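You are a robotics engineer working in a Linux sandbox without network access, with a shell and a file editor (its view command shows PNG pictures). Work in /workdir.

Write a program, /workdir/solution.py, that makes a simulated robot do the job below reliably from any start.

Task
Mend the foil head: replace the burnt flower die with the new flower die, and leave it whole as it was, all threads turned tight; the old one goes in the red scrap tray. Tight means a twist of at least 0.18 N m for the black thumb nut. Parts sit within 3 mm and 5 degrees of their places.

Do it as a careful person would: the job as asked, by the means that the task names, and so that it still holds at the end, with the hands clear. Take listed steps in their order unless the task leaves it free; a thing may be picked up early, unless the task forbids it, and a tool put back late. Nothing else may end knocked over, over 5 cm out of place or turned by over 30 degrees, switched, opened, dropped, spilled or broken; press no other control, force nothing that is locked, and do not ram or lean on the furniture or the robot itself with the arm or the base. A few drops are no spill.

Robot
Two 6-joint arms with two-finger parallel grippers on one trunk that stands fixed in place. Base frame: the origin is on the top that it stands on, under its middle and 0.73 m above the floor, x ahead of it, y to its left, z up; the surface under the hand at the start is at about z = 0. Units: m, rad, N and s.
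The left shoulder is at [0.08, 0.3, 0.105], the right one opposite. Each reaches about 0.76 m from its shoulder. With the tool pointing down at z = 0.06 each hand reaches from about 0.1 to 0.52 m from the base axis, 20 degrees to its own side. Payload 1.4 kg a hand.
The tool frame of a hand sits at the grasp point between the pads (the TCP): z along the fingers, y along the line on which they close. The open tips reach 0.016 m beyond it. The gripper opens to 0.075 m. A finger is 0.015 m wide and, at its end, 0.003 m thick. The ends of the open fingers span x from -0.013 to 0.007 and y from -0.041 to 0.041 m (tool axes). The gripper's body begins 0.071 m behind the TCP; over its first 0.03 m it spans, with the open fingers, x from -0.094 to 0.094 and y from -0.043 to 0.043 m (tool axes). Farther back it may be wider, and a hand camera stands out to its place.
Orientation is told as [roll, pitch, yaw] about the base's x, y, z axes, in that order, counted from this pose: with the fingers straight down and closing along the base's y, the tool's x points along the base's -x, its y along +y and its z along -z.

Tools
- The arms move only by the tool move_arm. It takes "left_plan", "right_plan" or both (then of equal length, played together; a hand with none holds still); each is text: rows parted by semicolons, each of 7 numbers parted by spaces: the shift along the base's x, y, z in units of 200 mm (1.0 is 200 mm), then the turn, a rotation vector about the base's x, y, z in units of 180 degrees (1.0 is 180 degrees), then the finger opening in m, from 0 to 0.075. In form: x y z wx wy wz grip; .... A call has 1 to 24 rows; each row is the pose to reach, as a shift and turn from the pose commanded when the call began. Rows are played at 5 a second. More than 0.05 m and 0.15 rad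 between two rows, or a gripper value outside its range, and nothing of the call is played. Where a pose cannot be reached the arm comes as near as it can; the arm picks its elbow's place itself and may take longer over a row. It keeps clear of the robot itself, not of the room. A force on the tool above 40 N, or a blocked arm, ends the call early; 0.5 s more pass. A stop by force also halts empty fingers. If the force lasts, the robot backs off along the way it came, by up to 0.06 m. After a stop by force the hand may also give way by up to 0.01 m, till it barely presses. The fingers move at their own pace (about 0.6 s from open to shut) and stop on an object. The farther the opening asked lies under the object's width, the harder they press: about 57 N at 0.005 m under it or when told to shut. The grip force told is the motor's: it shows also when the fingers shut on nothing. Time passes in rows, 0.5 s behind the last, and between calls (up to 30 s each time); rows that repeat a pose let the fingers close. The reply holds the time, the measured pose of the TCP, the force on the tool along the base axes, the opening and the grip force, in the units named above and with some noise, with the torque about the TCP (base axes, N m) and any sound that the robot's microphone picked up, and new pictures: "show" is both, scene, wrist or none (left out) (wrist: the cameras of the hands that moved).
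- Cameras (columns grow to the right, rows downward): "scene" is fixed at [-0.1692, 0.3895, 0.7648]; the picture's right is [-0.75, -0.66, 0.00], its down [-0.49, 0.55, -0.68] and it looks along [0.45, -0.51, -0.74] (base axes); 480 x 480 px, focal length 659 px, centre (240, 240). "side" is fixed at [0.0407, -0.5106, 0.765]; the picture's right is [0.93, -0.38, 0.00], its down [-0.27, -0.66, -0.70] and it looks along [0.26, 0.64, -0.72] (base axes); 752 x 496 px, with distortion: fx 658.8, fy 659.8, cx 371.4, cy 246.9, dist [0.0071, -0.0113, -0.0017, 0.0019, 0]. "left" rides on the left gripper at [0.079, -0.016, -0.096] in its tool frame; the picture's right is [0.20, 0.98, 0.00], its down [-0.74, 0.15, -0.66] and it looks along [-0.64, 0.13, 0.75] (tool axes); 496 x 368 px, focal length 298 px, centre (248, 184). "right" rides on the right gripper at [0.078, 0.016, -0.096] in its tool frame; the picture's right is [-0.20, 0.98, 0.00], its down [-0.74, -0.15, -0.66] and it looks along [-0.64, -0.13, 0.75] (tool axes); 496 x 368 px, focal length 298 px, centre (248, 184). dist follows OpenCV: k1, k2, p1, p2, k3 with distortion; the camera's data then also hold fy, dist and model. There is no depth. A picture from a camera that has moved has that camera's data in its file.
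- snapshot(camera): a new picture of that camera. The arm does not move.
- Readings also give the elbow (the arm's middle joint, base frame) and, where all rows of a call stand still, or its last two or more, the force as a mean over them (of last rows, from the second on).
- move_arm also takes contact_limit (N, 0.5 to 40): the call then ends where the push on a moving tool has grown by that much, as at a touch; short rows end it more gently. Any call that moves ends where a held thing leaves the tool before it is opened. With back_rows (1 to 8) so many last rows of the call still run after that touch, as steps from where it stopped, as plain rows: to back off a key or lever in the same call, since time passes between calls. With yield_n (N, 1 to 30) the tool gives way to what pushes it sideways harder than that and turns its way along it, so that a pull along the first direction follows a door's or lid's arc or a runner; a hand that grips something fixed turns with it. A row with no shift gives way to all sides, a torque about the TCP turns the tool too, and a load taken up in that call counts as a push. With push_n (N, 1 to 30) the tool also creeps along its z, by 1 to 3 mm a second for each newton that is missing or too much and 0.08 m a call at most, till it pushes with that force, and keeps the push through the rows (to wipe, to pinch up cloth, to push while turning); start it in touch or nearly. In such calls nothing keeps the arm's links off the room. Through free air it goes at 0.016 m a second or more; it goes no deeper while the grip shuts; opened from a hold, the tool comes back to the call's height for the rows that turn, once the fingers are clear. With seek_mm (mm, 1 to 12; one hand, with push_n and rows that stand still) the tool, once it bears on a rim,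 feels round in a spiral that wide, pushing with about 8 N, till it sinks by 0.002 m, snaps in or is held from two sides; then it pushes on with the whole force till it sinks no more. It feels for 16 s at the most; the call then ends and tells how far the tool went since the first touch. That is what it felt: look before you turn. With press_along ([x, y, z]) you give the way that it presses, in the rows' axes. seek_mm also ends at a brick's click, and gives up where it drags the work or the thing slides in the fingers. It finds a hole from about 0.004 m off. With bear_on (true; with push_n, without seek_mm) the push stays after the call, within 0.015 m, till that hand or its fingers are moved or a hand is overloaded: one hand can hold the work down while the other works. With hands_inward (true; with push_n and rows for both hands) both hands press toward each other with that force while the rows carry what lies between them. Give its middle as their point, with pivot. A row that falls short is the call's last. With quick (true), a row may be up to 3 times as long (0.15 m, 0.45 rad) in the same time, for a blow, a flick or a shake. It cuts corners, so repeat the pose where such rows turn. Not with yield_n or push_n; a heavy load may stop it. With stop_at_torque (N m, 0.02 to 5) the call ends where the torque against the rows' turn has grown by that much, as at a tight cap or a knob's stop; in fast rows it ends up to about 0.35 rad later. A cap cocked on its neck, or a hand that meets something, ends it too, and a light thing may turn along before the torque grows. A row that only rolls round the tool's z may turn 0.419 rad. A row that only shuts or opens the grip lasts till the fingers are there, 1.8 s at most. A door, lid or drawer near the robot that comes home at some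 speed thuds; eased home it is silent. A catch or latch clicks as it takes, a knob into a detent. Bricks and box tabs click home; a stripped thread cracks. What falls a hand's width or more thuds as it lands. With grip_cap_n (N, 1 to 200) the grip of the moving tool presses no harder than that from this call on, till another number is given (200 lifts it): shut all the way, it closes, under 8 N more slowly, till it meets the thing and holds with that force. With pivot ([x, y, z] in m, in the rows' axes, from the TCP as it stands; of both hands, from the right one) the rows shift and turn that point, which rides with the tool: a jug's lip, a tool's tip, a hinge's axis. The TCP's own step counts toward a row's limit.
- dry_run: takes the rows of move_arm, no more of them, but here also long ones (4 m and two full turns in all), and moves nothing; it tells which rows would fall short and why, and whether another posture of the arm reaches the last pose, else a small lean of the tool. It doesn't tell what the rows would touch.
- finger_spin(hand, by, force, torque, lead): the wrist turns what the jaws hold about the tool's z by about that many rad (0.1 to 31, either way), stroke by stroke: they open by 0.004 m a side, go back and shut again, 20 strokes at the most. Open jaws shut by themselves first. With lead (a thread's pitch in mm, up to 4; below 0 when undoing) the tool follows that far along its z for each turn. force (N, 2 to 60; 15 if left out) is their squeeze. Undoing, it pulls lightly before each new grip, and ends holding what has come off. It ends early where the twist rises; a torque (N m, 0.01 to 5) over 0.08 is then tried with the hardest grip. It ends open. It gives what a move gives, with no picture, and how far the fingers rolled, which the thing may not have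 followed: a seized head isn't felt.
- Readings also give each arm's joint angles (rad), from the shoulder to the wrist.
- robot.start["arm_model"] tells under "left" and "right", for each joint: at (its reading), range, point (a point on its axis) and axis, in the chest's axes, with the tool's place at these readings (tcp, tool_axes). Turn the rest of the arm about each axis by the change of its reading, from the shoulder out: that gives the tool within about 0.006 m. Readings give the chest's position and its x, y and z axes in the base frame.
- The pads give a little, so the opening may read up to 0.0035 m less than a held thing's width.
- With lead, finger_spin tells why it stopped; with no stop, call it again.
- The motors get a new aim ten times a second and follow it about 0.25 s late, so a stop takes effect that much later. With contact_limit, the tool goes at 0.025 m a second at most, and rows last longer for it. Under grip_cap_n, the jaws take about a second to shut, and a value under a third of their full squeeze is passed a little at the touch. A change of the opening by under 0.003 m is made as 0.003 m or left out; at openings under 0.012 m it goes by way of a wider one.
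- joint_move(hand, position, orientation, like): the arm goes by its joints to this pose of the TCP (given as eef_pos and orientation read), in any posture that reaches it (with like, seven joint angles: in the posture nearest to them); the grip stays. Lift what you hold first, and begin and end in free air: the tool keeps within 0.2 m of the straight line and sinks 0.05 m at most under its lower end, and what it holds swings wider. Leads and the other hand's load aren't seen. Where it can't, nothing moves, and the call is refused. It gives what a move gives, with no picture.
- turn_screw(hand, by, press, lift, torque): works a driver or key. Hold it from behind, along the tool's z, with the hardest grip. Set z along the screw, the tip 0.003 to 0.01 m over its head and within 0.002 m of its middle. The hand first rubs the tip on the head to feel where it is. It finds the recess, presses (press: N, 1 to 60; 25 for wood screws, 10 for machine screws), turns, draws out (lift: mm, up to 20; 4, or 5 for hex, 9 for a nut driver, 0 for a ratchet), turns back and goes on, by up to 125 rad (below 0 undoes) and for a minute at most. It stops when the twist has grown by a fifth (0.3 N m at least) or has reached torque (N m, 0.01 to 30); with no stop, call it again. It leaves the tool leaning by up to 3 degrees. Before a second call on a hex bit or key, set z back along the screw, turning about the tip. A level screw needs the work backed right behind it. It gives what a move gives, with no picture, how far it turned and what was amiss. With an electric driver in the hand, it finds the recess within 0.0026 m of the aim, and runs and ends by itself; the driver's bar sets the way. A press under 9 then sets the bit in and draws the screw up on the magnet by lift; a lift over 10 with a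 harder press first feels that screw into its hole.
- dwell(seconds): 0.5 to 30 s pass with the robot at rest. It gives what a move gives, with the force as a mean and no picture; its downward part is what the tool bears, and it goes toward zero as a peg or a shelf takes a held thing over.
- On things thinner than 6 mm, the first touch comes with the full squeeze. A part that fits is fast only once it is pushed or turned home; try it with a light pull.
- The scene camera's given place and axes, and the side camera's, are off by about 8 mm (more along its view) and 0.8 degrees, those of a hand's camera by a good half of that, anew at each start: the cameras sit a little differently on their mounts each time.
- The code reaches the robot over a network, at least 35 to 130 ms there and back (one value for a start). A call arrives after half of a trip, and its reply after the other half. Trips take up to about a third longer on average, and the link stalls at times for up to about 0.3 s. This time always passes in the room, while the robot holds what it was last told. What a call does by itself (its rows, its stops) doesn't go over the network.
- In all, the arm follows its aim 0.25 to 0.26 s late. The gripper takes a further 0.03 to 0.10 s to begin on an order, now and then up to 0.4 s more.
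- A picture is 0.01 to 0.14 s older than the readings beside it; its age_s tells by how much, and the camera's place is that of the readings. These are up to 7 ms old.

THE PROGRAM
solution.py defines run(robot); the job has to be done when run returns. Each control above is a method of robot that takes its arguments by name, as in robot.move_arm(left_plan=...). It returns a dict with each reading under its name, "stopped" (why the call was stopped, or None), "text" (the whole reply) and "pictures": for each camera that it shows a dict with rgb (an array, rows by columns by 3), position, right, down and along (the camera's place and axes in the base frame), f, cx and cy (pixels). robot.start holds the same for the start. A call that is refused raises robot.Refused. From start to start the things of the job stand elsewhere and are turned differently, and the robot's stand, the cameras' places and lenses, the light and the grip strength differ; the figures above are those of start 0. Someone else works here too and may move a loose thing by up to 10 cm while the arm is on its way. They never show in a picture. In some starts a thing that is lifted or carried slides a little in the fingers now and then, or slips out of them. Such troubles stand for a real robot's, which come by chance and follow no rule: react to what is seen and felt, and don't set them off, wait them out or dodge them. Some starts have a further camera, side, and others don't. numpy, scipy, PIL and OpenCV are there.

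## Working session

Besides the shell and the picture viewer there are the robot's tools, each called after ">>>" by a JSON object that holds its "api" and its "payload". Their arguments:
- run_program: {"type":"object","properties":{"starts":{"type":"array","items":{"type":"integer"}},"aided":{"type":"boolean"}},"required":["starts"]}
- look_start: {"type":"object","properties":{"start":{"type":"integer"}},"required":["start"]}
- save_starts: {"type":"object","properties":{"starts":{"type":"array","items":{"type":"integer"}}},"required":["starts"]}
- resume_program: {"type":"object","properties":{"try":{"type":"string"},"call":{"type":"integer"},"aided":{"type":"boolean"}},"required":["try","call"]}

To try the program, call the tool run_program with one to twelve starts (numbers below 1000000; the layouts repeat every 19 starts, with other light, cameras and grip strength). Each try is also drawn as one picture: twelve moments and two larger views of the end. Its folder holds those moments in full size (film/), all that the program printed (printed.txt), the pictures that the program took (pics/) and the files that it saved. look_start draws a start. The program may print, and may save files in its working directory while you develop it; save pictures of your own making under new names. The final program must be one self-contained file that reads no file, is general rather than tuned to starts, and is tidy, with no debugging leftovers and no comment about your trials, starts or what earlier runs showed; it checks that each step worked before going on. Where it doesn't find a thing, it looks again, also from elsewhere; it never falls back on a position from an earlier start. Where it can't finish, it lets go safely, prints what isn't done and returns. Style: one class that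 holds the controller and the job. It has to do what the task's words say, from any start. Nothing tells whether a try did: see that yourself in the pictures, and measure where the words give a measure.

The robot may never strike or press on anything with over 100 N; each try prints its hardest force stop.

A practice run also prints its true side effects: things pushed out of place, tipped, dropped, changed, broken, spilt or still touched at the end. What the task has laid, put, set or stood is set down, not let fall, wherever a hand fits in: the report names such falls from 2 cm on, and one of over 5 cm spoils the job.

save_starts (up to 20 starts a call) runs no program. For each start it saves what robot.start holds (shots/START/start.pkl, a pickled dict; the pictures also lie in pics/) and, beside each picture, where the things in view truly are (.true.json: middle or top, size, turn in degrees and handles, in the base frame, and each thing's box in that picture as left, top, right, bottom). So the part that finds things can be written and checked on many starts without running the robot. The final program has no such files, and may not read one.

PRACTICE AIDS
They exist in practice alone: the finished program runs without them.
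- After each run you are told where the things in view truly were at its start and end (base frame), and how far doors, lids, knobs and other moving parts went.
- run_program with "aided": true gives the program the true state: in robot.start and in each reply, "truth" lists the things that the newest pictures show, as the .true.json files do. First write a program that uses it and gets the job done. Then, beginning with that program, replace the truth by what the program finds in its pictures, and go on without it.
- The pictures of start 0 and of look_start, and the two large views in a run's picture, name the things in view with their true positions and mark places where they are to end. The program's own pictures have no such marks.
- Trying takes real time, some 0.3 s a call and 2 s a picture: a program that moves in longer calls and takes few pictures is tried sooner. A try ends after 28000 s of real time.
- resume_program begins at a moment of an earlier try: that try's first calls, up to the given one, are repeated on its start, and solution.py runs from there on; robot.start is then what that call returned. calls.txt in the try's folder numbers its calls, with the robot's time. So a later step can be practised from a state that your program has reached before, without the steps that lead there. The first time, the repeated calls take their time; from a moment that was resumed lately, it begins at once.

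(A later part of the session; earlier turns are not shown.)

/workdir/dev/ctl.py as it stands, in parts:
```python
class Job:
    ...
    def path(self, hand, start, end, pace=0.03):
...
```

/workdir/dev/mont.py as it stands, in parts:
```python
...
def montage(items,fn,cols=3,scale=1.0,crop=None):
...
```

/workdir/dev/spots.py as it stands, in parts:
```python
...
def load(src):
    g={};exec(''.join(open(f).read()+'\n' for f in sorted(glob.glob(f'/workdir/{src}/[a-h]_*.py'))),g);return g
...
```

```bash
cd /workdir && sed -n 1290,1782p solution.py
```

```text
        self.set_grip(hand, 0.0)
        by_flange = part.kind is DIE and tilt_of(part.pose) > 0.3
        widths = (part.kind.width, 2 * DIE.half[1]) if by_flange else (part.kind.width,)
        if not any(-4 * MM < self.gap(hand) - width < 1.7 * MM for width in widths):
            if part.where != "head" or self.gap(hand) < part.kind.width:
                part.where = "lost"
            raise RuntimeError(f"the fingers missed the {part.name}")
        turns = part.kind.turns
        across = max((hold[:3, :3] @ turn(UP * 2 * np.pi * i / turns)[:, 1] for i in range(turns)), key=lambda way: way[1])
        axes = Rotation.align_vectors([(0, 1, 0)], [across])[0].as_matrix() @ hold[:3, :3]
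        waist = apply(hold, UP * part.kind.waist) * (1, 0, 1)
        self.arms[hand].hold = frame(axes, waist - axes[:, 2] * part.kind.waist)

    def take(self, hand, part):
        arm = self.arms[hand]
        arm.held, arm.rests, arm.bare_trim, part.where, part.tried = part, 0, arm.trim, "hand", {}
        self.retrim(hand, arm.trim + np.r_[UP * part.kind.sag, 0, 0, 0])

    def part_with(self, hand, where):
        """Note that the held part is no longer carried, and give it."""
        arm = self.arms[hand]
        part, arm.held, arm.rests = arm.held, None, 2
        part.pose, part.where = self.believed(hand) @ arm.hold, where
        self.retrim(hand, arm.bare_trim)
        return part

    def let_go(self, hand, where):
        """Open the fingers, at first by little, so that the part comes to rest between them."""
        part = self.part_with(hand, where)
        self.play(hand, [self.read_pose(hand)])
        for opening in self.gap(hand) + np.array([0.006, 0.022]):
            self.set_grip(hand, min(OPEN, opening))
        return part

    def held_pose(self, hand):
        return self.believed(hand) @ self.arms[hand].hold

    def slant(self, hand):
        """The angle between the held part's axis and the fingers."""
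        return tilt_of(frame(FINGERS_DOWN) @ self.arms[hand].hold)

    def pick_up(self, hand, part, off_middle=0.0):
        for lift in (0.055, 0.025):
            self.travel(hand, raised(self.grasp_for(hand, part), lift))
            self.sight_thing(hand, part)
        grasp = self.grasp_for(hand, part) @ frame(place=(off_middle, 0, 0))
        self.travel(hand, raised(grasp, 0.022))
        if self.gap(hand) < 2 * part.kind.half[1] + 0.013:
            self.settle(hand, raised(grasp, 0.022))
        self.move(hand, raised(grasp, 5 * MM))
        self.settle(hand, raised(grasp, 3.5 * MM), 2 * MM)
        before = part.pose
        self.sight_thing(hand, part)
        grasp[:2, 3] += part.pose[:2, 3] - before[:2, 3]
        self.shake(hand, [raised(grasp, z * MM) for z in (2, 1, 0, -1, -1)], 1.3, 0.8)
        self.close_on(hand, part)
        self.take(hand, part)

    def tool_for(self, hand, pose):
        """The easiest tool pose that puts the held part at this pose, or at one that looks the same."""
        arm = self.arms[hand]
        turns = arm.held.kind.turns
        tools = [spun(pose, 2 * np.pi * i / turns) @ inv(arm.hold) for i in range(turns)]
        return min(enumerate(tools), key=lambda item: abs(self.roll_of(hand, item[1])) + (turns == 2) * item[0])[1]

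    def tool_to_stand(self, hand, pose):
        """The tool pose that stands the held part at this pose."""
        arm, options = self.arms[hand], []
        if self.slant(hand) > 0.3:
            return self.tool_to_right(hand, pose)[1]
        for i in range(arm.held.kind.turns):
            tool = spun(pose, 2 * np.pi * i / arm.held.kind.turns) @ inv(arm.hold)
            lift, crowding = self.room_for(hand, tool, self.opening_for(arm.held))
            options.append((abs(self.roll_of(hand, tool)) + 100 * lift + 30 * crowding, i, tool))
        return next((tool for _, _, tool in sorted(options) if self.reaches(hand, tool)), min(options)[2])

    def tool_to_right(self, hand, pose):
        """For a part that sits askew in the fingers: how cramped this place is, and the tool pose to put it there.

        The hand leans so that the part stands, or where it cannot lean that far, so that it lies on its side."""
        arm, options = self.arms[hand], []
        sort, slant = arm.held.kind, np.arctan2(arm.hold[0, 2], -arm.hold[2, 2])
        lean = slant - np.sign(slant) * 1.65 * (abs(slant) > MOST_LEAN + sort.tipping)
        for roll in (1.2, -1.2):
            level = pointing_down(pose[:3, 3], self.bearing(hand, pose) + roll)
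            tools = [level @ frame(turn((0, angle, 0))) for angle in np.clip((lean, -lean), -MOST_LEAN, MOST_LEAN)]
            tools = [raised(tool, pose[2, 3] - apply(tool @ arm.hold, sort.model.points)[:, 2].min()) for tool in tools]
            cramped = np.sum([self.room_for(hand, raised(tool, 3 * MM), self.opening_for(arm.held)) for tool in tools])
            options.append((cramped + MM * (roll * self.roll_of(hand, self.believed(hand)) < 0), tools[0]))
        return min(options, key=lambda option: option[0])

    def set_down(self, hand, pose, where="loose"):
        """Lower the held part until it is borne, let go, and see that it stands there."""
        self.travel(hand, raised(self.tool_to_stand(hand, pose), 0.013))
        self.sight_hold(hand)
        tool = self.tool_to_stand(hand, pose)
        self.travel(hand, raised(tool, 0.013))
        for steps in ((9, 6, 4, 2, 0, -2, -4, -6), (-7, -9, -11, -13)):
            self.shake(hand, [raised(tool, z * MM) for z in steps], 1.3, 0.8)
            above = self.believed(hand)[2, 3] - tool[2, 3]
            if above < 2.5 * MM:
                break
        if above > 9 * MM:
            self.leeway = np.minimum(self.leeway, norm(TABLE[..., :2] - pose[:2, 3], axis=-1))
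            raise RuntimeError(f"something is in the way of the {self.arms[hand].held.name}")
        askew, part = self.slant(hand) > 0.3, self.let_go(hand, where)
        part.pose = flat((*part.pose[:2, 3], pose[2, 3]), yaw_of(part.pose))
        self.move(hand, raised(self.believed(hand), 0.05))
        if askew:
            self.locate(part)
        else:
            self.sight_thing(hand, part)

    def free_spot(self, part, hands, misfit=lambda spot: 0):
        """The nearest bare place that these hands reach, if need be one with little room or with some misfit."""
        sort, spots, choices = part.kind, [], []
        turned = np.radians([0, 30, -30, 60, -60, 90] if sort.turns == 2 else [0])
        for x, y, angle in itertools.product(np.arange(0.1, 0.42, 0.01), np.arange(-0.5, 0.5, 0.02), turned):
            spot = flat((x, y, 0), yaw_of(self.head.pose) + angle)
            radii = [self.radius(hand, spot) for hand in hands]
            if norm((x, y)) > 0.15 and 0.19 < min(radii) and max(radii) < REACH + 0.025:
                leeway = self.leeway[cell_of(np.linspace(part.pose[:3, 3], spot[:3, 3], 8)[3:])].min()
                cramped = (max(0, 0.11 - leeway) + 2 * max(0, max(radii) - REACH + 0.01)
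                           + 0.4 * max(self.awkward(hand, spot) for hand in hands))
                spots.append((apart(spot, part.pose) + 0.03 * abs(angle) + 12 * cramped, len(spots), spot))
        kept = [other for other in self.parts if other.spot is not None and other is not part]
        room = np.array([0.008, 0.022]) + sort.half if sort.turns == 2 else np.full(2, sort.width / 2 + 0.022)
        area = sort.hull[sort.hull[:, 2] == 0] * (*(room / sort.half), 0)
        for margin, (_, _, spot) in itertools.product((0.012, 0.002), sorted(spots)):
            points = apply(spot, np.vstack([area, area / 2]))
            if (self.leeway[cell_of(points)].min() > margin and not self.ground(points, margin, part).any()
                    and not any(heights(other.kind, other.spot, points, margin + 0.004).any() for other in kept)):
                choices.append((misfit(spot), len(choices), spot))
                if choices[-1][0] < MM:
                    break
        if not choices:
            raise RuntimeError(f"there is no room to lay the {part.name} down")
        return min(choices)[2]

    def lay_down(self, hand, *other_hands):
        """Put the held part on the table, where the other hand too reaches it if that is asked."""
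        def misfit(spot):
            if self.slant(hand) > 0.3:
                return self.tool_to_right(hand, spot)[0] + self.awkward(hand, spot) / 4
            return part.flipped and not self.suits_turning(hand, spot)

        part = self.arms[hand].held
        part.pose, part.spot = self.held_pose(hand), None
        self.set_down(hand, self.free_spot(part, [hand, *other_hands], misfit))

    def hand_between(self, start, goal):
        """The hand that reaches both places, if there is one."""
        hands = sorted(SIDE, key=lambda hand: self.radius(hand, goal))
        return next((hand for hand in hands if self.radius(hand, goal) < max(REACH, self.radius(hands[0], goal) + MM)
                     and self.radius(hand, start) < REACH + 0.01), None)

    def grip(self, hand, part):
        if part.where == "head":
            self.take_off(self.use(hand), part)
        else:
            self.pick_up(self.use(hand), part)
            self.move(hand, raised(self.believed(hand), 0.016))
        self.sight_hold(hand)
        return hand

    def fetch(self, part, goal):
        """Get a part, upright, into a hand that reaches the goal; by way of the table if need be."""
        for _ in range(7):
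            hand, nearest = self.hand_between(part.pose, goal), self.nearest_hand(part.pose)
            if hand and not part.flipped and (part.where == "head" or self.lies_flat(part.pose)):
                return self.grip(hand, part)
            if part.flipped and self.lies_flat(part.pose) and self.suits_turning(nearest, part.pose, 0.02):
                self.turn_over(self.use(nearest), part)
            elif part.flipped:
                self.lay_down(self.grip(nearest, part))
            else:
                self.lay_down(self.grip(hand or nearest, part), hand or self.nearest_hand(goal))
        raise RuntimeError(f"the {part.name} cannot be got into the right hand")

    # ---- turning the guide over

    @staticmethod
    def page_turn(middle):
        """From the grasp at the guide's middle: tool poses that raise one end, swing the other through, and lower it."""
        lever, angles = GUIDE.half[0] + END_GRIP, np.linspace(0, 1, 17)
        up, down = ([middle @ frame(turn((0, -side * 0.57 * angle, 0)),
                                    (side * (lever * np.cos(angle) - GUIDE.half[0]), 0, -lever * np.sin(angle)))
                     for angle in angles] for side in (1, -1))
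        swing = [middle @ frame(turn((0, lean, 0)), (0, 0, -lever * np.cos(lean) - 5 * MM)) for lean in 1.14 * angles - 0.57]
        return up, swing, down[::-1]

    def suits_turning(self, hand, pose, slack=0.0):
        middles = [pointing_down((*pose[:2, 3], GUIDE.grip), yaw_of(pose) + yaw) for yaw in (0, np.pi)]
        middle = min(middles, key=lambda tool: abs(self.roll_of(hand, tool)))
        return (0.2 - slack < self.radius(hand, pose) < 0.3 + slack and abs(self.roll_of(hand, middle)) > 0.8 - 10 * slack
                and all(sum(self.room_for(hand, raised(tool, 3 * MM), OPEN + 0.02 - slack, self.guide)) <= slack / 4
                        for poses in self.page_turn(middle) for tool in poses[::4]))

    def turn_over(self, hand, part):
        """Turn the guide like a page: it swings in a light grip, and a lean in a firm one takes it past upright."""
        self.pick_up(hand, part, END_GRIP)
        pose = part.pose
        try:
            for poses, squeeze in zip(self.page_turn(self.believed(hand) @ frame(place=(-END_GRIP, 0, 0))), (4, 200, 4)):
                self.play(hand, [self.arms[hand].command] * 4, grip_cap_n=squeeze)
                self.follow(hand, poses)
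        finally:
            if self.arms[hand].held:
                self.let_go(hand, "lost")
            part.pose = pose
            self.play(hand, [self.arms[hand].command], grip_cap_n=200)
        self.move(hand, raised(self.believed(hand), 0.05))
        self.locate(part)

    # ---- work on the head

    def seat_of(self, part):
        return self.head.pose @ part.seat

    @staticmethod
    def entry_of(part):
        """The height at which a part meets its pocket or its studs."""
        return POCKET_TOP if part.kind is DIE else STUD_TOP

    def approach(self, hand, poses):
        """Look at the head from these poses, so that the hand knows its way there."""
        seen = []
        for pose in poses:
            self.travel(hand, pose)
            seen.append(self.sight_head(hand))
        if not any(seen):
            raise RuntimeError("the head cannot be made out")

    def take_off(self, hand, part):
        if part.kind is NUT:
            self.unscrew(hand, part)
        else:
            grasp = self.grasp_for(hand, part)
            self.approach(hand, [at_height(grasp, z) for z in (0.105, 0.09)])
            self.move(hand, raised(grasp, 5 * MM))
            for lift in (0.5, 1.5, 2.5):
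                self.settle(hand, raised(grasp, lift * MM))
                self.sight_head(hand)
                if self.believed(hand)[2, 3] > grasp[2, 3] - MM:
                    break
            self.close_on(hand, part)
            self.take(hand, part)
        self.lift_clear(hand)

    def lift_clear(self, hand):
        """Draw the held part straight up out of the pocket or off the studs."""
        rise = self.entry_of(self.arms[hand].held) + 0.012 - self.held_pose(hand)[2, 3]
        if rise > 0:
            self.move(hand, raised(self.believed(hand), rise), 0.004)
        if self.held_pose(hand)[2, 3] < self.entry_of(self.arms[hand].held) + 2 * MM:
            raise RuntimeError(f"the {self.arms[hand].held.name} does not come off")

    def put_on(self, hand, part):
        """Lower the held part into its pocket or over its studs; a nut is left in the fingers, ready to be turned."""
        arm, seat, entry = self.arms[hand], self.seat_of(part), self.entry_of(part)
        rest = THREAD_START if part.kind is NUT else seat[2, 3]

        def tool(z, aside=(0, 0)):
            pose = flat((*(seat[:2, 3] + aside), z), yaw_of(seat))
            if part.kind is not NUT:
                return self.tool_for(hand, pose)
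            return spun(pose, self.bearing(hand, pose) + STROKE - yaw_of(pose @ inv(arm.hold))) @ inv(arm.hold)

        for attempt in range(5):
            aside = 1.5 * MM * (attempt > 1) * np.array([np.cos(2.1 * attempt), np.sin(2.1 * attempt)])
            for height, go in ((entry + 0.012, self.travel), (entry + 0.005, self.settle)):
                go(hand, tool(height, aside))
                if not self.sight_hold(hand) or self.slant(hand) > 0.2:
                    raise RuntimeError(f"the {part.name} sits askew in the fingers")
                if part.kind.turns > 2:
                    self.sight_head(hand, 0.55)
            if self.press_home(hand, lambda z, stir: tool(z, aside + stir), entry + 0.004, rest):
                return
            self.lift_clear(hand)
        raise RuntimeError(f"the {part.name} does not go on")

    def press_home(self, hand, tool, height, rest):
        """Go down in stages as long as the part follows; where it hangs, stir it round under a light push."""
        stuck = 0
        while stuck < 3:
            goal = max(height - (0.007 if stuck else 0.013), rest - 0.005 - stuck * 2 * MM)
            steps = np.r_[np.linspace(height, goal, 9)[1:], goal] if not stuck else np.full(11, goal)
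            stir = [stuck * 1.8 * MM * np.array([np.cos(angle), np.sin(angle)]) for angle in np.arange(len(steps)) * 0.7]
            self.shake(hand, [tool(z, aside) for z, aside in zip(steps, stir[:-1] + [0])])
            before, height = height, self.held_pose(hand)[2, 3]
            if height < rest + 2.8 * MM:
                return True
            stuck = 0 if height < before - (2 if stuck else 6.5) * MM else stuck + 1
        return False

    def check_seated(self, hand, part):
        """See from above that a part sits in its place."""
        self.move(hand, at_height(self.believed(hand), 0.1 if part.kind is NUT else 0.09))
        view = self.sight_head(hand)
        found = best_of(self.on_seat(view, part) if view else [])
        if found.score < FAIR or found.pose[2, 3] > self.seat_of(part)[2, 3] + 2.5 * MM:
            part.where = "lost"
            raise RuntimeError(f"the {part.name} does not sit in its place")

    # ---- turning the nuts

    def nut_grasp(self, hand, nut, roll):
        return pointing_down(nut.pose[:3, 3] + UP * NUT.grip, self.bearing(hand, nut.pose) + roll)

    def roll_over_nut(self, hand, nut, end, lift=0.0, **options):
        start = self.roll_of(hand, self.believed(hand))
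        rolls = np.linspace(start, end, int(abs(end - start) / 0.135) + 2)[1:]
        return self.follow(hand, [raised(self.nut_grasp(hand, nut, roll), lift) for roll in rolls], **options)

    def reach_nut(self, hand, nut, roll):
        self.set_grip(hand, self.opening_for(nut))
        self.approach(hand, [at_height(self.nut_grasp(hand, nut, turned), 0.104) for turned in (0, -roll, 0, roll)])
        self.move(hand, self.nut_grasp(hand, nut, roll))
        self.settle(hand, self.nut_grasp(hand, nut, roll), 3 * MM)
        self.close_on(hand, nut)

    def grip_anew(self, hand, nut, roll):
        self.set_grip(hand, NUT_OPENING)
        self.roll_over_nut(hand, nut, roll)
        self.close_on(hand, nut)

    def unscrew(self, hand, nut):
        self.reach_nut(hand, nut, -STROKE)
        for _ in range(24):
            self.roll_over_nut(hand, nut, STROKE)
            nut.pose = at_height(nut.pose, min(nut.pose[2, 3] + STROKE / np.pi * PITCH, THREAD_START))
            if nut.pose[2, 3] > THREAD_START - 1.5 * MM and self.comes_up(hand, nut):
                return
            self.grip_anew(hand, nut, -STROKE)
        raise RuntimeError(f"the {nut.name} does not come off")

    def comes_up(self, hand, nut):
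        """Try the gripped nut with a light pull, and take it if it comes."""
        start = self.believed(hand)
        self.take(hand, nut)
        self.move(hand, raised(start, 0.012), 0.004)
        if self.believed(hand)[2, 3] > start[2, 3] + 0.006:
            return True
        pose = nut.pose
        self.part_with(hand, "head").pose = pose
        self.play(hand, [self.command_for(hand, start)[0]])
        return False

    def screw_down(self, hand, nut):
        """Run the gripped nut down its stud and turn it tight."""
        seat = self.seat_of(nut)
        for _ in range(26):
            stopped = not self.roll_over_nut(hand, nut, -STROKE, -2 * MM, stop_at_torque=0.2)
            nut.pose = at_height(seat, max(nut.pose[2, 3] - (not stopped) * STROKE / np.pi * PITCH, seat[2, 3]))
            if stopped or nut.pose[2, 3] <= seat[2, 3]:
                first = self.tighten(hand, nut)
                if first > TWIST_AIM or first > 0.1 and max(first, self.tighten(hand, nut)) > TWIST_LEAST:
                    self.set_grip(hand, NUT_OPENING)
                    return
            self.grip_anew(hand, nut, STROKE)
        raise RuntimeError(f"the {nut.name} does not get tight")

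    def tighten(self, hand, nut):
        """Turn the nut on in small steps; gives the twist that it took, beyond the wrist's own friction."""
        def twist_at(roll):
            self.play(hand, [self.command_for(hand, self.nut_grasp(hand, nut, roll))[0]] * 3)
            return self.reading[hand + "_torque"][2]

        self.set_grip(hand, NUT_OPENING)
        self.roll_over_nut(hand, nut, 0.8)
        friction = np.mean([twist_at(roll) for roll in np.arange(0.7, 0.3, -0.07)][2:])
        self.close_on(hand, nut)
        twists = [0.0]
        for roll in np.arange(0.28, -0.45, -0.035):
            twists.append(twist_at(roll) - friction)
            if min(twists[-2:]) > TWIST_AIM - 0.03 and np.mean(twists[-2:]) > TWIST_AIM:
                break
        return np.convolve(twists, [0.5, 0.5]).max()

    # ---- the job

    def get_ready(self):
        for hand, arm in self.arms.items():
            if arm.mount is None:
                self.calibrate_camera(hand)
                self.settle(hand, self.believed(hand))
                arm.trim = np.zeros(6)
        for thing in (self.head, self.tray, *self.parts):
            thing.where = "lost"
        self.find_things()
        if not all(self.hand_between(self.head.pose, thing.pose) for thing in (self.tray, self.new_die)):
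            self.old_die.spot = self.free_spot(self.old_die, SIDE)
        for part in self.stack[1:]:
            part.spot = self.free_spot(part, [self.nearest_hand(part.pose)])

    def lay_aside(self, part):
        for _ in range(5):
            if part.where == "loose" and self.lies_flat(part.pose):
                return
            self.lay_down(self.grip(self.nearest_hand(part.pose), part))
        raise RuntimeError(f"the {part.name} does not stay upright")

    def in_tray(self, part):
        return (abs(apply(inv(self.tray.pose), apply(part.pose, UP * DIE.waist))[:2]) < TRAY.half - 0.012).all()

    def scrap(self, part):
        if part.where == "head" or not self.in_tray(part):
            hand = self.fetch(part, self.tray.pose)
            self.travel(hand, raised(self.tool_to_stand(hand, self.tray.pose), TRAY.height + 0.015))
            self.sight_thing(hand, self.tray)
            self.set_down(hand, raised(self.tray.pose, 4 * MM), "tray")
            if not self.in_tray(part):
                raise RuntimeError(f"the {part.name} is not in the tray")
        part.where, part.spot = "tray", None

    def build_in(self, part):
        seat, hand = self.seat_of(part), None
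        if part.where != "head" or part.flipped or part.kind is not NUT and part.pose[2, 3] > seat[2, 3] + 2.5 * MM:
            hand = self.fetch(part, seat)
            self.put_on(hand, part)
            if part.kind is NUT:
                self.part_with(hand, "head").pose = at_height(seat, THREAD_START)
                self.play(hand, [self.read_pose(hand)])
            else:
                self.let_go(hand, "head")
        elif part.kind is NUT:
            hand = self.use(self.nearest_hand(seat))
            self.reach_nut(hand, part, STROKE)
        if part.kind is NUT:
            self.screw_down(hand, part)
        part.pose = seat
        if hand:
            self.check_seated(hand, part)

    def recover(self):
        """After a mishap: put down what is held, and get the hands up and away from the work."""
        for hand, arm in self.arms.items():
            if arm.held:
                if self.tray.where == "lost":
                    self.locate(self.tray)
                if apart(self.held_pose(hand), self.seat_of(arm.held)) < 0.01:
                    self.lift_clear(hand)
                self.lay_down(hand)
            if arm.grip == 0 and self.gap(hand) > 5 * MM:
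                self.set_grip(hand, min(OPEN, self.gap(hand) + 0.018))
            if self.believed(hand)[2, 3] < 0.1:
                self.move(hand, at_height(self.believed(hand), 0.105))
            self.set_grip(hand, OPEN)
            self.park(hand)

    def persist(self, step, *part):
        for attempt in range(TRIES):
            try:
                if attempt:
                    self.recover()
                for lost in (thing for thing in part if thing.where == "lost"):
                    self.locate(lost)
                return step(*part)
            except RuntimeError as error:
                trouble, self.mishaps = error, self.mishaps + 1
                print(f"Mishap: {trouble}.")
        raise trouble

    def mend(self):
        steps = [("finding the head, the tray and the new die", self.get_ready)]
        steps += [(f"taking off the {part.name}", self.lay_aside, part) for part in (*self.nuts, self.guide, self.frame)]
        steps += [("putting the burnt die in the tray", self.scrap, self.old_die)]
        steps += [(f"fitting the {part.name}", self.build_in, part) for part in (self.new_die, *self.stack[1:])]
        try:
            while steps:
                self.persist(*steps[0][1:])
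                steps.pop(0)
            print("Done: the head is whole with the new die, both nuts are tight, and the burnt die is in the tray.")
        except RuntimeError as trouble:
            print(f"Given up, as {trouble}. Not done: {'; '.join(step[0] for step in steps)}.")
        self.withdraw()

    def withdraw(self):
        """End with both hands empty, open and clear. A part that finds no place is set on what is under it."""
        for attempt in range(4):
            try:
                for hand, arm in self.arms.items():
                    if arm.held and attempt > 1:
                        height = self.clearance(apply(self.held_pose(hand), arm.held.kind.hull), 0)
                        self.move(hand, raised(self.believed(hand), -height), 0.004)
                        self.let_go(hand, "lost")
                return self.recover()
            except RuntimeError as trouble:
                print(f"Mishap: {trouble}.")


def run(robot):
    FoilHeadMender(robot).mend()
```

```bash
cd /workdir && cat dev/mont.py; ls runs/048_start170/pics | grep png | awk -F_ '{printf "%s_%s ", $1,$2}' | sed 's/.png//g'; echo; python3 - <<'E'
import json,glob,os
import numpy as np
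t={}
for l in open('runs/048_start170/calls.txt'):
    a=l.split(); t[int(a[0])]=(a[1],a[3])
print(json.load(open(sorted(glob.glob('runs/048_start170/pics/*.json'))[20])))
for f in sorted(glob.glob('runs/048_start170/pics/*.json')):
    d=json.load(open(f))
    if 'position' in d: print(os.path.basename(f)[:-5], np.round(d['position'],2), end=' | ')
E
```

```text
import sys,pickle,numpy as np
from PIL import Image,ImageDraw
def pics(run):
    log=pickle.load(open(f'{run}/log.pkl','rb'))
    out=[]
    for i,(n,k,o) in enumerate(log):
        for c,p in (o.get('pictures') or {}).items(): out.append((i,c,p))
    return log,out
def montage(items,fn,cols=3,scale=1.0,crop=None):
    ims=[]
    for lab,im in items:
        im=Image.fromarray(im) if not isinstance(im,Image.Image) else im
        if crop: im=im.crop(crop)
        if scale!=1: im=im.resize((int(im.width*scale),int(im.height*scale)),Image.LANCZOS)
        im=im.copy();ImageDraw.Draw(im).text((3,3),str(lab),fill=(0,255,255)); ims.append(im)
    w=max(i.width for i in ims);h=max(i.height for i in ims)
    W=Image.new('RGB',(w*min(cols,len(ims)),h*((len(ims)+cols-1)//cols)))
    for j,im in enumerate(ims): W.paste(im,(w*(j%cols),h*(j//cols)))
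    W.save(fn)
if __name__=='__main__':
    log,P=pics(sys.argv[1])
    sel=sys.argv[2] if len(sys.argv)>2 else 'all'
    if sel=='all': it=[(f'{i} {c}',p['rgb']) for i,c,p in P if i>0 and c in('left','right')]
    else:
        ids=[int(x) for x in sel.split(',')]; it=[(f'{i} {c}',p['rgb']) for j in ids for i,c,p in P if i==j]
    montage(it,'/tmp/m.png',int(sys.argv[3]) if len(sys.argv)>3 else 3,float(sys.argv[4]) if len(sys.argv)>4 else 1,eval(sys.argv[5]) if len(sys.argv)>5 else None)
000_left 000_right 000_scene 000_side 002_left 006_right 009_scene 010_side 012_left 015_left 017_left 020_left 022_left 026_right 029_right 031_right 034_right 036_right 040_right 043_right 045_right 048_right 146_right 149_right 157_right 161_left 164_left 166_left 168_left 242_left 249_left 251_left 254_left 256_scene 257_side 259_left 261_left 263_left 265_left 268_left 271_right 273_right 275_right 277_right 280_right 282_right 284_right 286_right 288_right 290_right 293_right 295_right 297_right 299_right 302_right 304_right 306_right 308_right 310_right 312_right 315_right 317_right 319_right 321_right 323_right 325_right 330_right 335_right 337_right 339_right 341_scene 342_side 344_left 346_left 348_left 350_left 352_left 355_right 358_right 360_right 362_right 364_right 366_right 368_right 370_right 372_right 375_right 377_right 379_right 381_right 383_right 386_left 389_left 391_left 394_right 396_right 398_right 400_right 402_right 405_right 408_left 410_left 412_left 416_right 422_right 424_right 426_right 428_scene 429_side 431_left 433_left 435_left 437_left 439_left 442_right 444_right 446_right 448_right 450_right 453_right 455_right 457_right 459_right 461_right 463_right 465_right 467_right 469_right 472_right 474_right 476_right 478_right 480_right 482_right 484_right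 486_right 488_right 491_right 493_right 496_right 500_right 506_right 508_right 510_right 512_scene 513_side 515_left 517_left 519_left 521_left 523_left 526_right 528_right 530_right 532_right 534_right 536_right 538_right 540_right 543_right 545_right 547_right 549_right 551_right 553_right 555_right 557_right 559_right 561_right 563_right 565_right 569_right 571_right 573_right 575_right 577_right 579_right 582_right 589_right 591_right 593_right 595_scene 596_side 598_left 600_left 602_left 604_left 606_left 609_right 611_right 613_right 615_right 617_right 619_right 621_right 623_right 625_right 628_right 630_right 632_right 634_right 636_right 638_right 640_right 642_right 644_right 646_right 648_right 652_right 654_right 656_right 659_right 661_right 663_right 668_right 671_right 676_right 678_right 680_right 682_scene 683_side 685_left 687_left 689_left 691_left 693_left 696_right 698_right 700_right 702_right 704_right 706_right 708_right 710_right 712_right 714_right 716_right 719_right 721_right 723_right 725_right 727_right 729_right 731_right 733_right 735_right 737_right 739_right 741_right 744_right 746_right 748_right 754_right 
{'position': [0.1942, -0.0909, 0.198], 'right': [-0.6224, 0.7814, 0.046], 'down': [0.5828, 0.4234, 0.6937], 'along': [0.5224, 0.4586, -0.7188], 'f': 298.3, 'cx': 248.0, 'cy': 184.0, 'age_s': 0.05}
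000_left [0.32 0.28 0.22] | 000_right [ 0.23 -0.28  0.22] | 000_scene [0.05 0.5  0.84] | 000_side [-0.23 -0.16  1.29] | 002_left [0.17 0.31 0.24] | 006_right [ 0.17 -0.31  0.24] | 009_scene [0.05 0.5  0.84] | 010_side [-0.23 -0.16  1.29] | 012_left [0.25 0.25 0.24] | 015_left [0.17 0.31 0.24] | 017_left [0.22 0.41 0.24] | 020_left [0.23 0.21 0.24] | 022_left [0.17 0.14 0.24] | 026_right [ 0.25 -0.25  0.24] | 029_right [ 0.17 -0.31  0.24] | 031_right [ 0.22 -0.4   0.24] | 034_right [ 0.23 -0.21  0.24] | 036_right [ 0.17 -0.14  0.24] | 040_right [ 0.2  -0.09  0.2 ] | 043_right [ 0.3  -0.11  0.19] | 045_right [ 0.19 -0.09  0.2 ] | 048_right [0.2  0.01 0.2 ] | 146_right [ 0.3  -0.11  0.19] | 149_right [ 0.17 -0.17  0.13] | 157_right [ 0.17 -0.17  0.16] | 161_left [0.19 0.13 0.19] | 164_left [0.19 0.02 0.2 ] | 166_left [0.18 0.13 0.19] | 168_left [0.28 0.15 0.19] | 242_left [0.19 0.02 0.2 ] | 249_left [0.16 0.19 0.21] | 251_left [0.16 0.07 0.22] | 254_left [0.27 0.24 0.21] | 256_scene [0.05 0.5  0.84] | 257_side [-0.23 -0.16  1.29] | 259_left [0.25 0.26 0.25] | 261_left [0.17 0.32 0.24] | 263_left [0.21 0.41 0.24] | 265_left [0.22 0.21 0.23] | 268_left [0.16 0.14 0.24] | 271_right [ 0.26 -0.24  0.25] | 273_right [ 0.17 -0.3   0.24] | 275_right [ 0.22 -0.39  0.24] | 277_right [ 0.23 -0.19  0.24] | 280_right [ 0.17 -0.12  0.24] | 282_right [ 0.18 -0.19  0.21] | 284_right [ 0.28 -0.25  0.21] | 286_right [ 0.2  -0.06  0.22] | 288_right [ 0.18 -0.13  0.21] | 290_right [ 0.3  -0.17  0.21] | 293_right [ 0.18 -0.01  0.22] | 295_right [ 0.21 -0.12  0.21] | 297_right [ 0.32 -0.17  0.21] | 299_right [ 0.21 -0.    0.22] | 302_right [ 0.19 -0.15  0.21] | 304_right [ 0.3  -0.2   0.21] | 306_right [ 0.2  -0.03  0.22] | 308_right [ 0.21 -0.18  0.21] | 310_right [ 0.31 -0.25  0.21] | 312_right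 [ 0.24 -0.06  0.22] | 315_right [ 0.25 -0.28  0.21] | 317_right [ 0.27 -0.38  0.21] | 319_right [ 0.32 -0.2   0.22] | 321_right [ 0.25 -0.27  0.21] | 323_right [ 0.29 -0.37  0.21] | 325_right [ 0.32 -0.18  0.22] | 330_right [ 0.26 -0.25  0.1 ] | 335_right [ 0.25 -0.27  0.21] | 337_right [ 0.29 -0.37  0.21] | 339_right [ 0.32 -0.18  0.22] | 341_scene [0.05 0.5  0.84] | 342_side [-0.23 -0.16  1.29] | 344_left [0.24 0.26 0.25] | 346_left [0.17 0.32 0.24] | 348_left [0.21 0.41 0.24] | 350_left [0.22 0.21 0.23] | 352_left [0.16 0.15 0.24] | 355_right [ 0.25 -0.24  0.25] | 358_right [ 0.17 -0.3   0.24] | 360_right [ 0.22 -0.39  0.24] | 362_right [ 0.23 -0.19  0.24] | 364_right [ 0.17 -0.12  0.24] | 366_right [ 0.18 -0.18  0.21] | 368_right [ 0.28 -0.25  0.21] | 370_right [ 0.2  -0.06  0.22] | 372_right [ 0.19 -0.12  0.21] | 375_right [ 0.31 -0.16  0.21] | 377_right [0.19 0.   0.22] | 379_right [ 0.18 -0.14  0.21] | 381_right [ 0.3  -0.19  0.21] | 383_right [ 0.18 -0.02  0.22] | 386_left [0.18 0.15 0.21] | 389_left [0.18 0.03 0.22] | 391_left [0.3  0.19 0.21] | 394_right [ 0.14 -0.38  0.21] | 396_right [ 0.07 -0.46  0.21] | 398_right [ 0.24 -0.4   0.22] | 400_right [ 0.15 -0.37  0.21] | 402_right [ 0.1  -0.46  0.21] | 405_right [ 0.26 -0.37  0.22] | 408_left [0.17 0.17 0.21] | 410_left [0.17 0.05 0.22] | 412_left [0.28 0.22 0.2 ] | 416_right [ 0.25 -0.43  0.11] | 422_right [ 0.15 -0.37  0.21] | 424_right [ 0.1  -0.46  0.21] | 426_right [ 0.25 -0.37  0.22] | 428_scene [0.05 0.5  0.84] | 429_side [-0.23 -0.16  1.29] | 431_left [0.24 0.26 0.25] | 433_left [0.17 0.32 0.24] | 435_left [0.21 0.41 0.24] | 437_left [0.22 0.21 0.23] | 439_left [0.16 0.15 0.24] | 442_right [ 0.25 -0.24  0.25] | 444_right [ 0.17 -0.3   0.24] | 446_right [ 0.22 -0.39  0.24] | 448_right [ 0.23 -0.19  0.24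] | 450_right [ 0.17 -0.12  0.24] | 453_right [ 0.18 -0.19  0.21] | 455_right [ 0.28 -0.25  0.21] | 457_right [ 0.2  -0.07  0.22] | 459_right [ 0.18 -0.14  0.21] | 461_right [ 0.3  -0.18  0.21] | 463_right [ 0.18 -0.01  0.22] | 465_right [ 0.21 -0.18  0.21] | 467_right [ 0.31 -0.25  0.21] | 469_right [ 0.24 -0.06  0.22] | 472_right [ 0.25 -0.28  0.21] | 474_right [ 0.27 -0.38  0.21] | 476_right [ 0.31 -0.2   0.22] | 478_right [ 0.14 -0.38  0.21] | 480_right [ 0.07 -0.46  0.21] | 482_right [ 0.24 -0.39  0.22] | 484_right [ 0.14 -0.39  0.21] | 486_right [ 0.07 -0.46  0.21] | 488_right [ 0.24 -0.4   0.22] | 491_right [ 0.21 -0.12  0.21] | 493_right [ 0.33 -0.17  0.21] | 496_right [ 0.22 -0.    0.22] | 500_right [ 0.24 -0.46  0.14] | 506_right [ 0.15 -0.37  0.21] | 508_right [ 0.1  -0.46  0.21] | 510_right [ 0.25 -0.37  0.22] | 512_scene [0.05 0.5  0.84] | 513_side [-0.23 -0.16  1.29] | 515_left [0.24 0.26 0.25] | 517_left [0.16 0.32 0.24] | 519_left [0.21 0.41 0.24] | 521_left [0.22 0.21 0.23] | 523_left [0.16 0.15 0.24] | 526_right [ 0.25 -0.24  0.25] | 528_right [ 0.17 -0.3   0.24] | 530_right [ 0.22 -0.39  0.24] | 532_right [ 0.23 -0.19  0.24] | 534_right [ 0.17 -0.12  0.24] | 536_right [ 0.17 -0.19  0.21] | 538_right [ 0.27 -0.25  0.21] | 540_right [ 0.19 -0.07  0.22] | 543_right [ 0.18 -0.14  0.21] | 545_right [ 0.3  -0.18  0.21] | 547_right [ 0.18 -0.02  0.22] | 549_right [ 0.22 -0.18  0.21] | 551_right [ 0.32 -0.26  0.21] | 553_right [ 0.25 -0.07  0.22] | 555_right [ 0.25 -0.28  0.21] | 557_right [ 0.28 -0.38  0.21] | 559_right [ 0.31 -0.2   0.22] | 561_right [ 0.23 -0.16  0.21] | 563_right [ 0.33 -0.22  0.2 ] | 565_right [ 0.25 -0.04  0.22] | 569_right [ 0.14 -0.38  0.21] | 571_right [ 0.07 -0.46  0.21] | 573_right [ 0.24 -0.39  0.22] | 575_right [ 0.14 -0.39  0.21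] | 577_right [ 0.07 -0.46  0.21] | 579_right [ 0.24 -0.4   0.22] | 582_right [ 0.25 -0.48  0.18] | 589_right [ 0.15 -0.37  0.21] | 591_right [ 0.1  -0.46  0.21] | 593_right [ 0.25 -0.37  0.22] | 595_scene [0.05 0.5  0.84] | 596_side [-0.23 -0.16  1.29] | 598_left [0.24 0.26 0.25] | 600_left [0.17 0.32 0.24] | 602_left [0.21 0.41 0.24] | 604_left [0.22 0.21 0.23] | 606_left [0.16 0.14 0.24] | 609_right [ 0.25 -0.24  0.25] | 611_right [ 0.17 -0.3   0.24] | 613_right [ 0.22 -0.39  0.24] | 615_right [ 0.23 -0.19  0.24] | 617_right [ 0.17 -0.12  0.24] | 619_right [ 0.18 -0.18  0.21] | 621_right [ 0.29 -0.25  0.21] | 623_right [ 0.2  -0.06  0.22] | 625_right [ 0.23 -0.16  0.21] | 628_right [ 0.33 -0.22  0.21] | 630_right [ 0.25 -0.04  0.22] | 632_right [ 0.24 -0.17  0.21] | 634_right [ 0.34 -0.25  0.21] | 636_right [ 0.27 -0.06  0.22] | 638_right [ 0.24 -0.28  0.21] | 640_right [ 0.27 -0.38  0.21] | 642_right [ 0.32 -0.2   0.22] | 644_right [ 0.19 -0.13  0.21] | 646_right [ 0.31 -0.17  0.21] | 648_right [ 0.19 -0.01  0.22] | 652_right [ 0.14 -0.39  0.21] | 654_right [ 0.07 -0.46  0.21] | 656_right [ 0.24 -0.4   0.22] | 659_right [ 0.19 -0.15  0.21] | 661_right [ 0.3  -0.2   0.21] | 663_right [ 0.2  -0.03  0.22] | 668_right [ 0.22 -0.44  0.1 ] | 671_right [ 0.2  -0.44  0.07] | 676_right [ 0.15 -0.37  0.2 ] | 678_right [ 0.1  -0.46  0.2 ] | 680_right [ 0.26 -0.36  0.21] | 682_scene [0.05 0.5  0.84] | 683_side [-0.23 -0.16  1.29] | 685_left [0.24 0.26 0.25] | 687_left [0.17 0.32 0.23] | 689_left [0.21 0.41 0.24] | 691_left [0.22 0.21 0.23] | 693_left [0.16 0.14 0.24] | 696_right [ 0.25 -0.23  0.24] | 698_right [ 0.17 -0.3   0.23] | 700_right [ 0.22 -0.39  0.23] | 702_right [ 0.23 -0.2   0.23] | 704_right [ 0.17 -0.12  0.24] | 706_right [ 0.18 -0.19  0.2 ] | 708_right [ 0.29 -0.25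  0.2 ] | 710_right [ 0.2  -0.07  0.21] | 712_right [ 0.18 -0.14  0.21] | 714_right [ 0.3  -0.18  0.2 ] | 716_right [ 0.18 -0.01  0.22] | 719_right [ 0.21 -0.13  0.21] | 721_right [ 0.33 -0.17  0.2 ] | 723_right [ 0.21 -0.    0.22] | 725_right [ 0.21 -0.18  0.2 ] | 727_right [ 0.32 -0.24  0.2 ] | 729_right [ 0.23 -0.06  0.21] | 731_right [ 0.25 -0.28  0.21] | 733_right [ 0.28 -0.38  0.2 ] | 735_right [ 0.31 -0.2   0.21] | 737_right [ 0.14 -0.38  0.2 ] | 739_right [ 0.06 -0.47  0.2 ] | 741_right [ 0.24 -0.39  0.21] | 744_right [ 0.15 -0.14  0.21] | 746_right [ 0.28 -0.17  0.2 ] | 748_right [ 0.13 -0.02  0.22] | 754_right [ 0.23 -0.44  0.1 ] | 
```

```bash
cd /workdir && python3 - <<'E'
import sys; sys.path.insert(0,'dev')
from mont import montage
from PIL import Image
d='runs/048_start170/pics/'
montage([(n,Image.open(d+n+'.png').convert('RGB')) for n in ['168_left','242_left','249_left','251_left','254_left','265_left']],'/tmp/m1.png',3)
montage([(n,Image.open(d+n+'.png').convert('RGB')) for n in ['330_right','416_right','500_right','582_right','671_right','754_right']],'/tmp/m2.png',3)
montage([(n,Image.open(d+n+'.png').convert('RGB')) for n in ['010_side','257_side']],'/tmp/m3.png',2)
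E
sed -n 215,240p runs/048_start170/calls.txt | tr '\n' '|'
```

```text
215 578.7 s snapshot|216 596.2 s move_arm|217 596.3 s snapshot|218 599.1 s snapshot|219 605.6 s move_arm|220 605.7 s snapshot|221 612.1 s move_arm|222 612.3 s snapshot|223 618.5 s move_arm|224 618.6 s snapshot|225 625.4 s move_arm|226 625.5 s snapshot|227 631.7 s move_arm|228 631.8 s snapshot|229 638.4 s move_arm|230 642.0 s move_arm|231 642.2 s snapshot|232 648.4 s move_arm|233 648.5 s snapshot|234 655.1 s move_arm|235 655.2 s snapshot|236 662.2 s move_arm|237 662.3 s snapshot|238 668.0 s move_arm|239 668.2 s snapshot|240 673.1 s move_arm|
```

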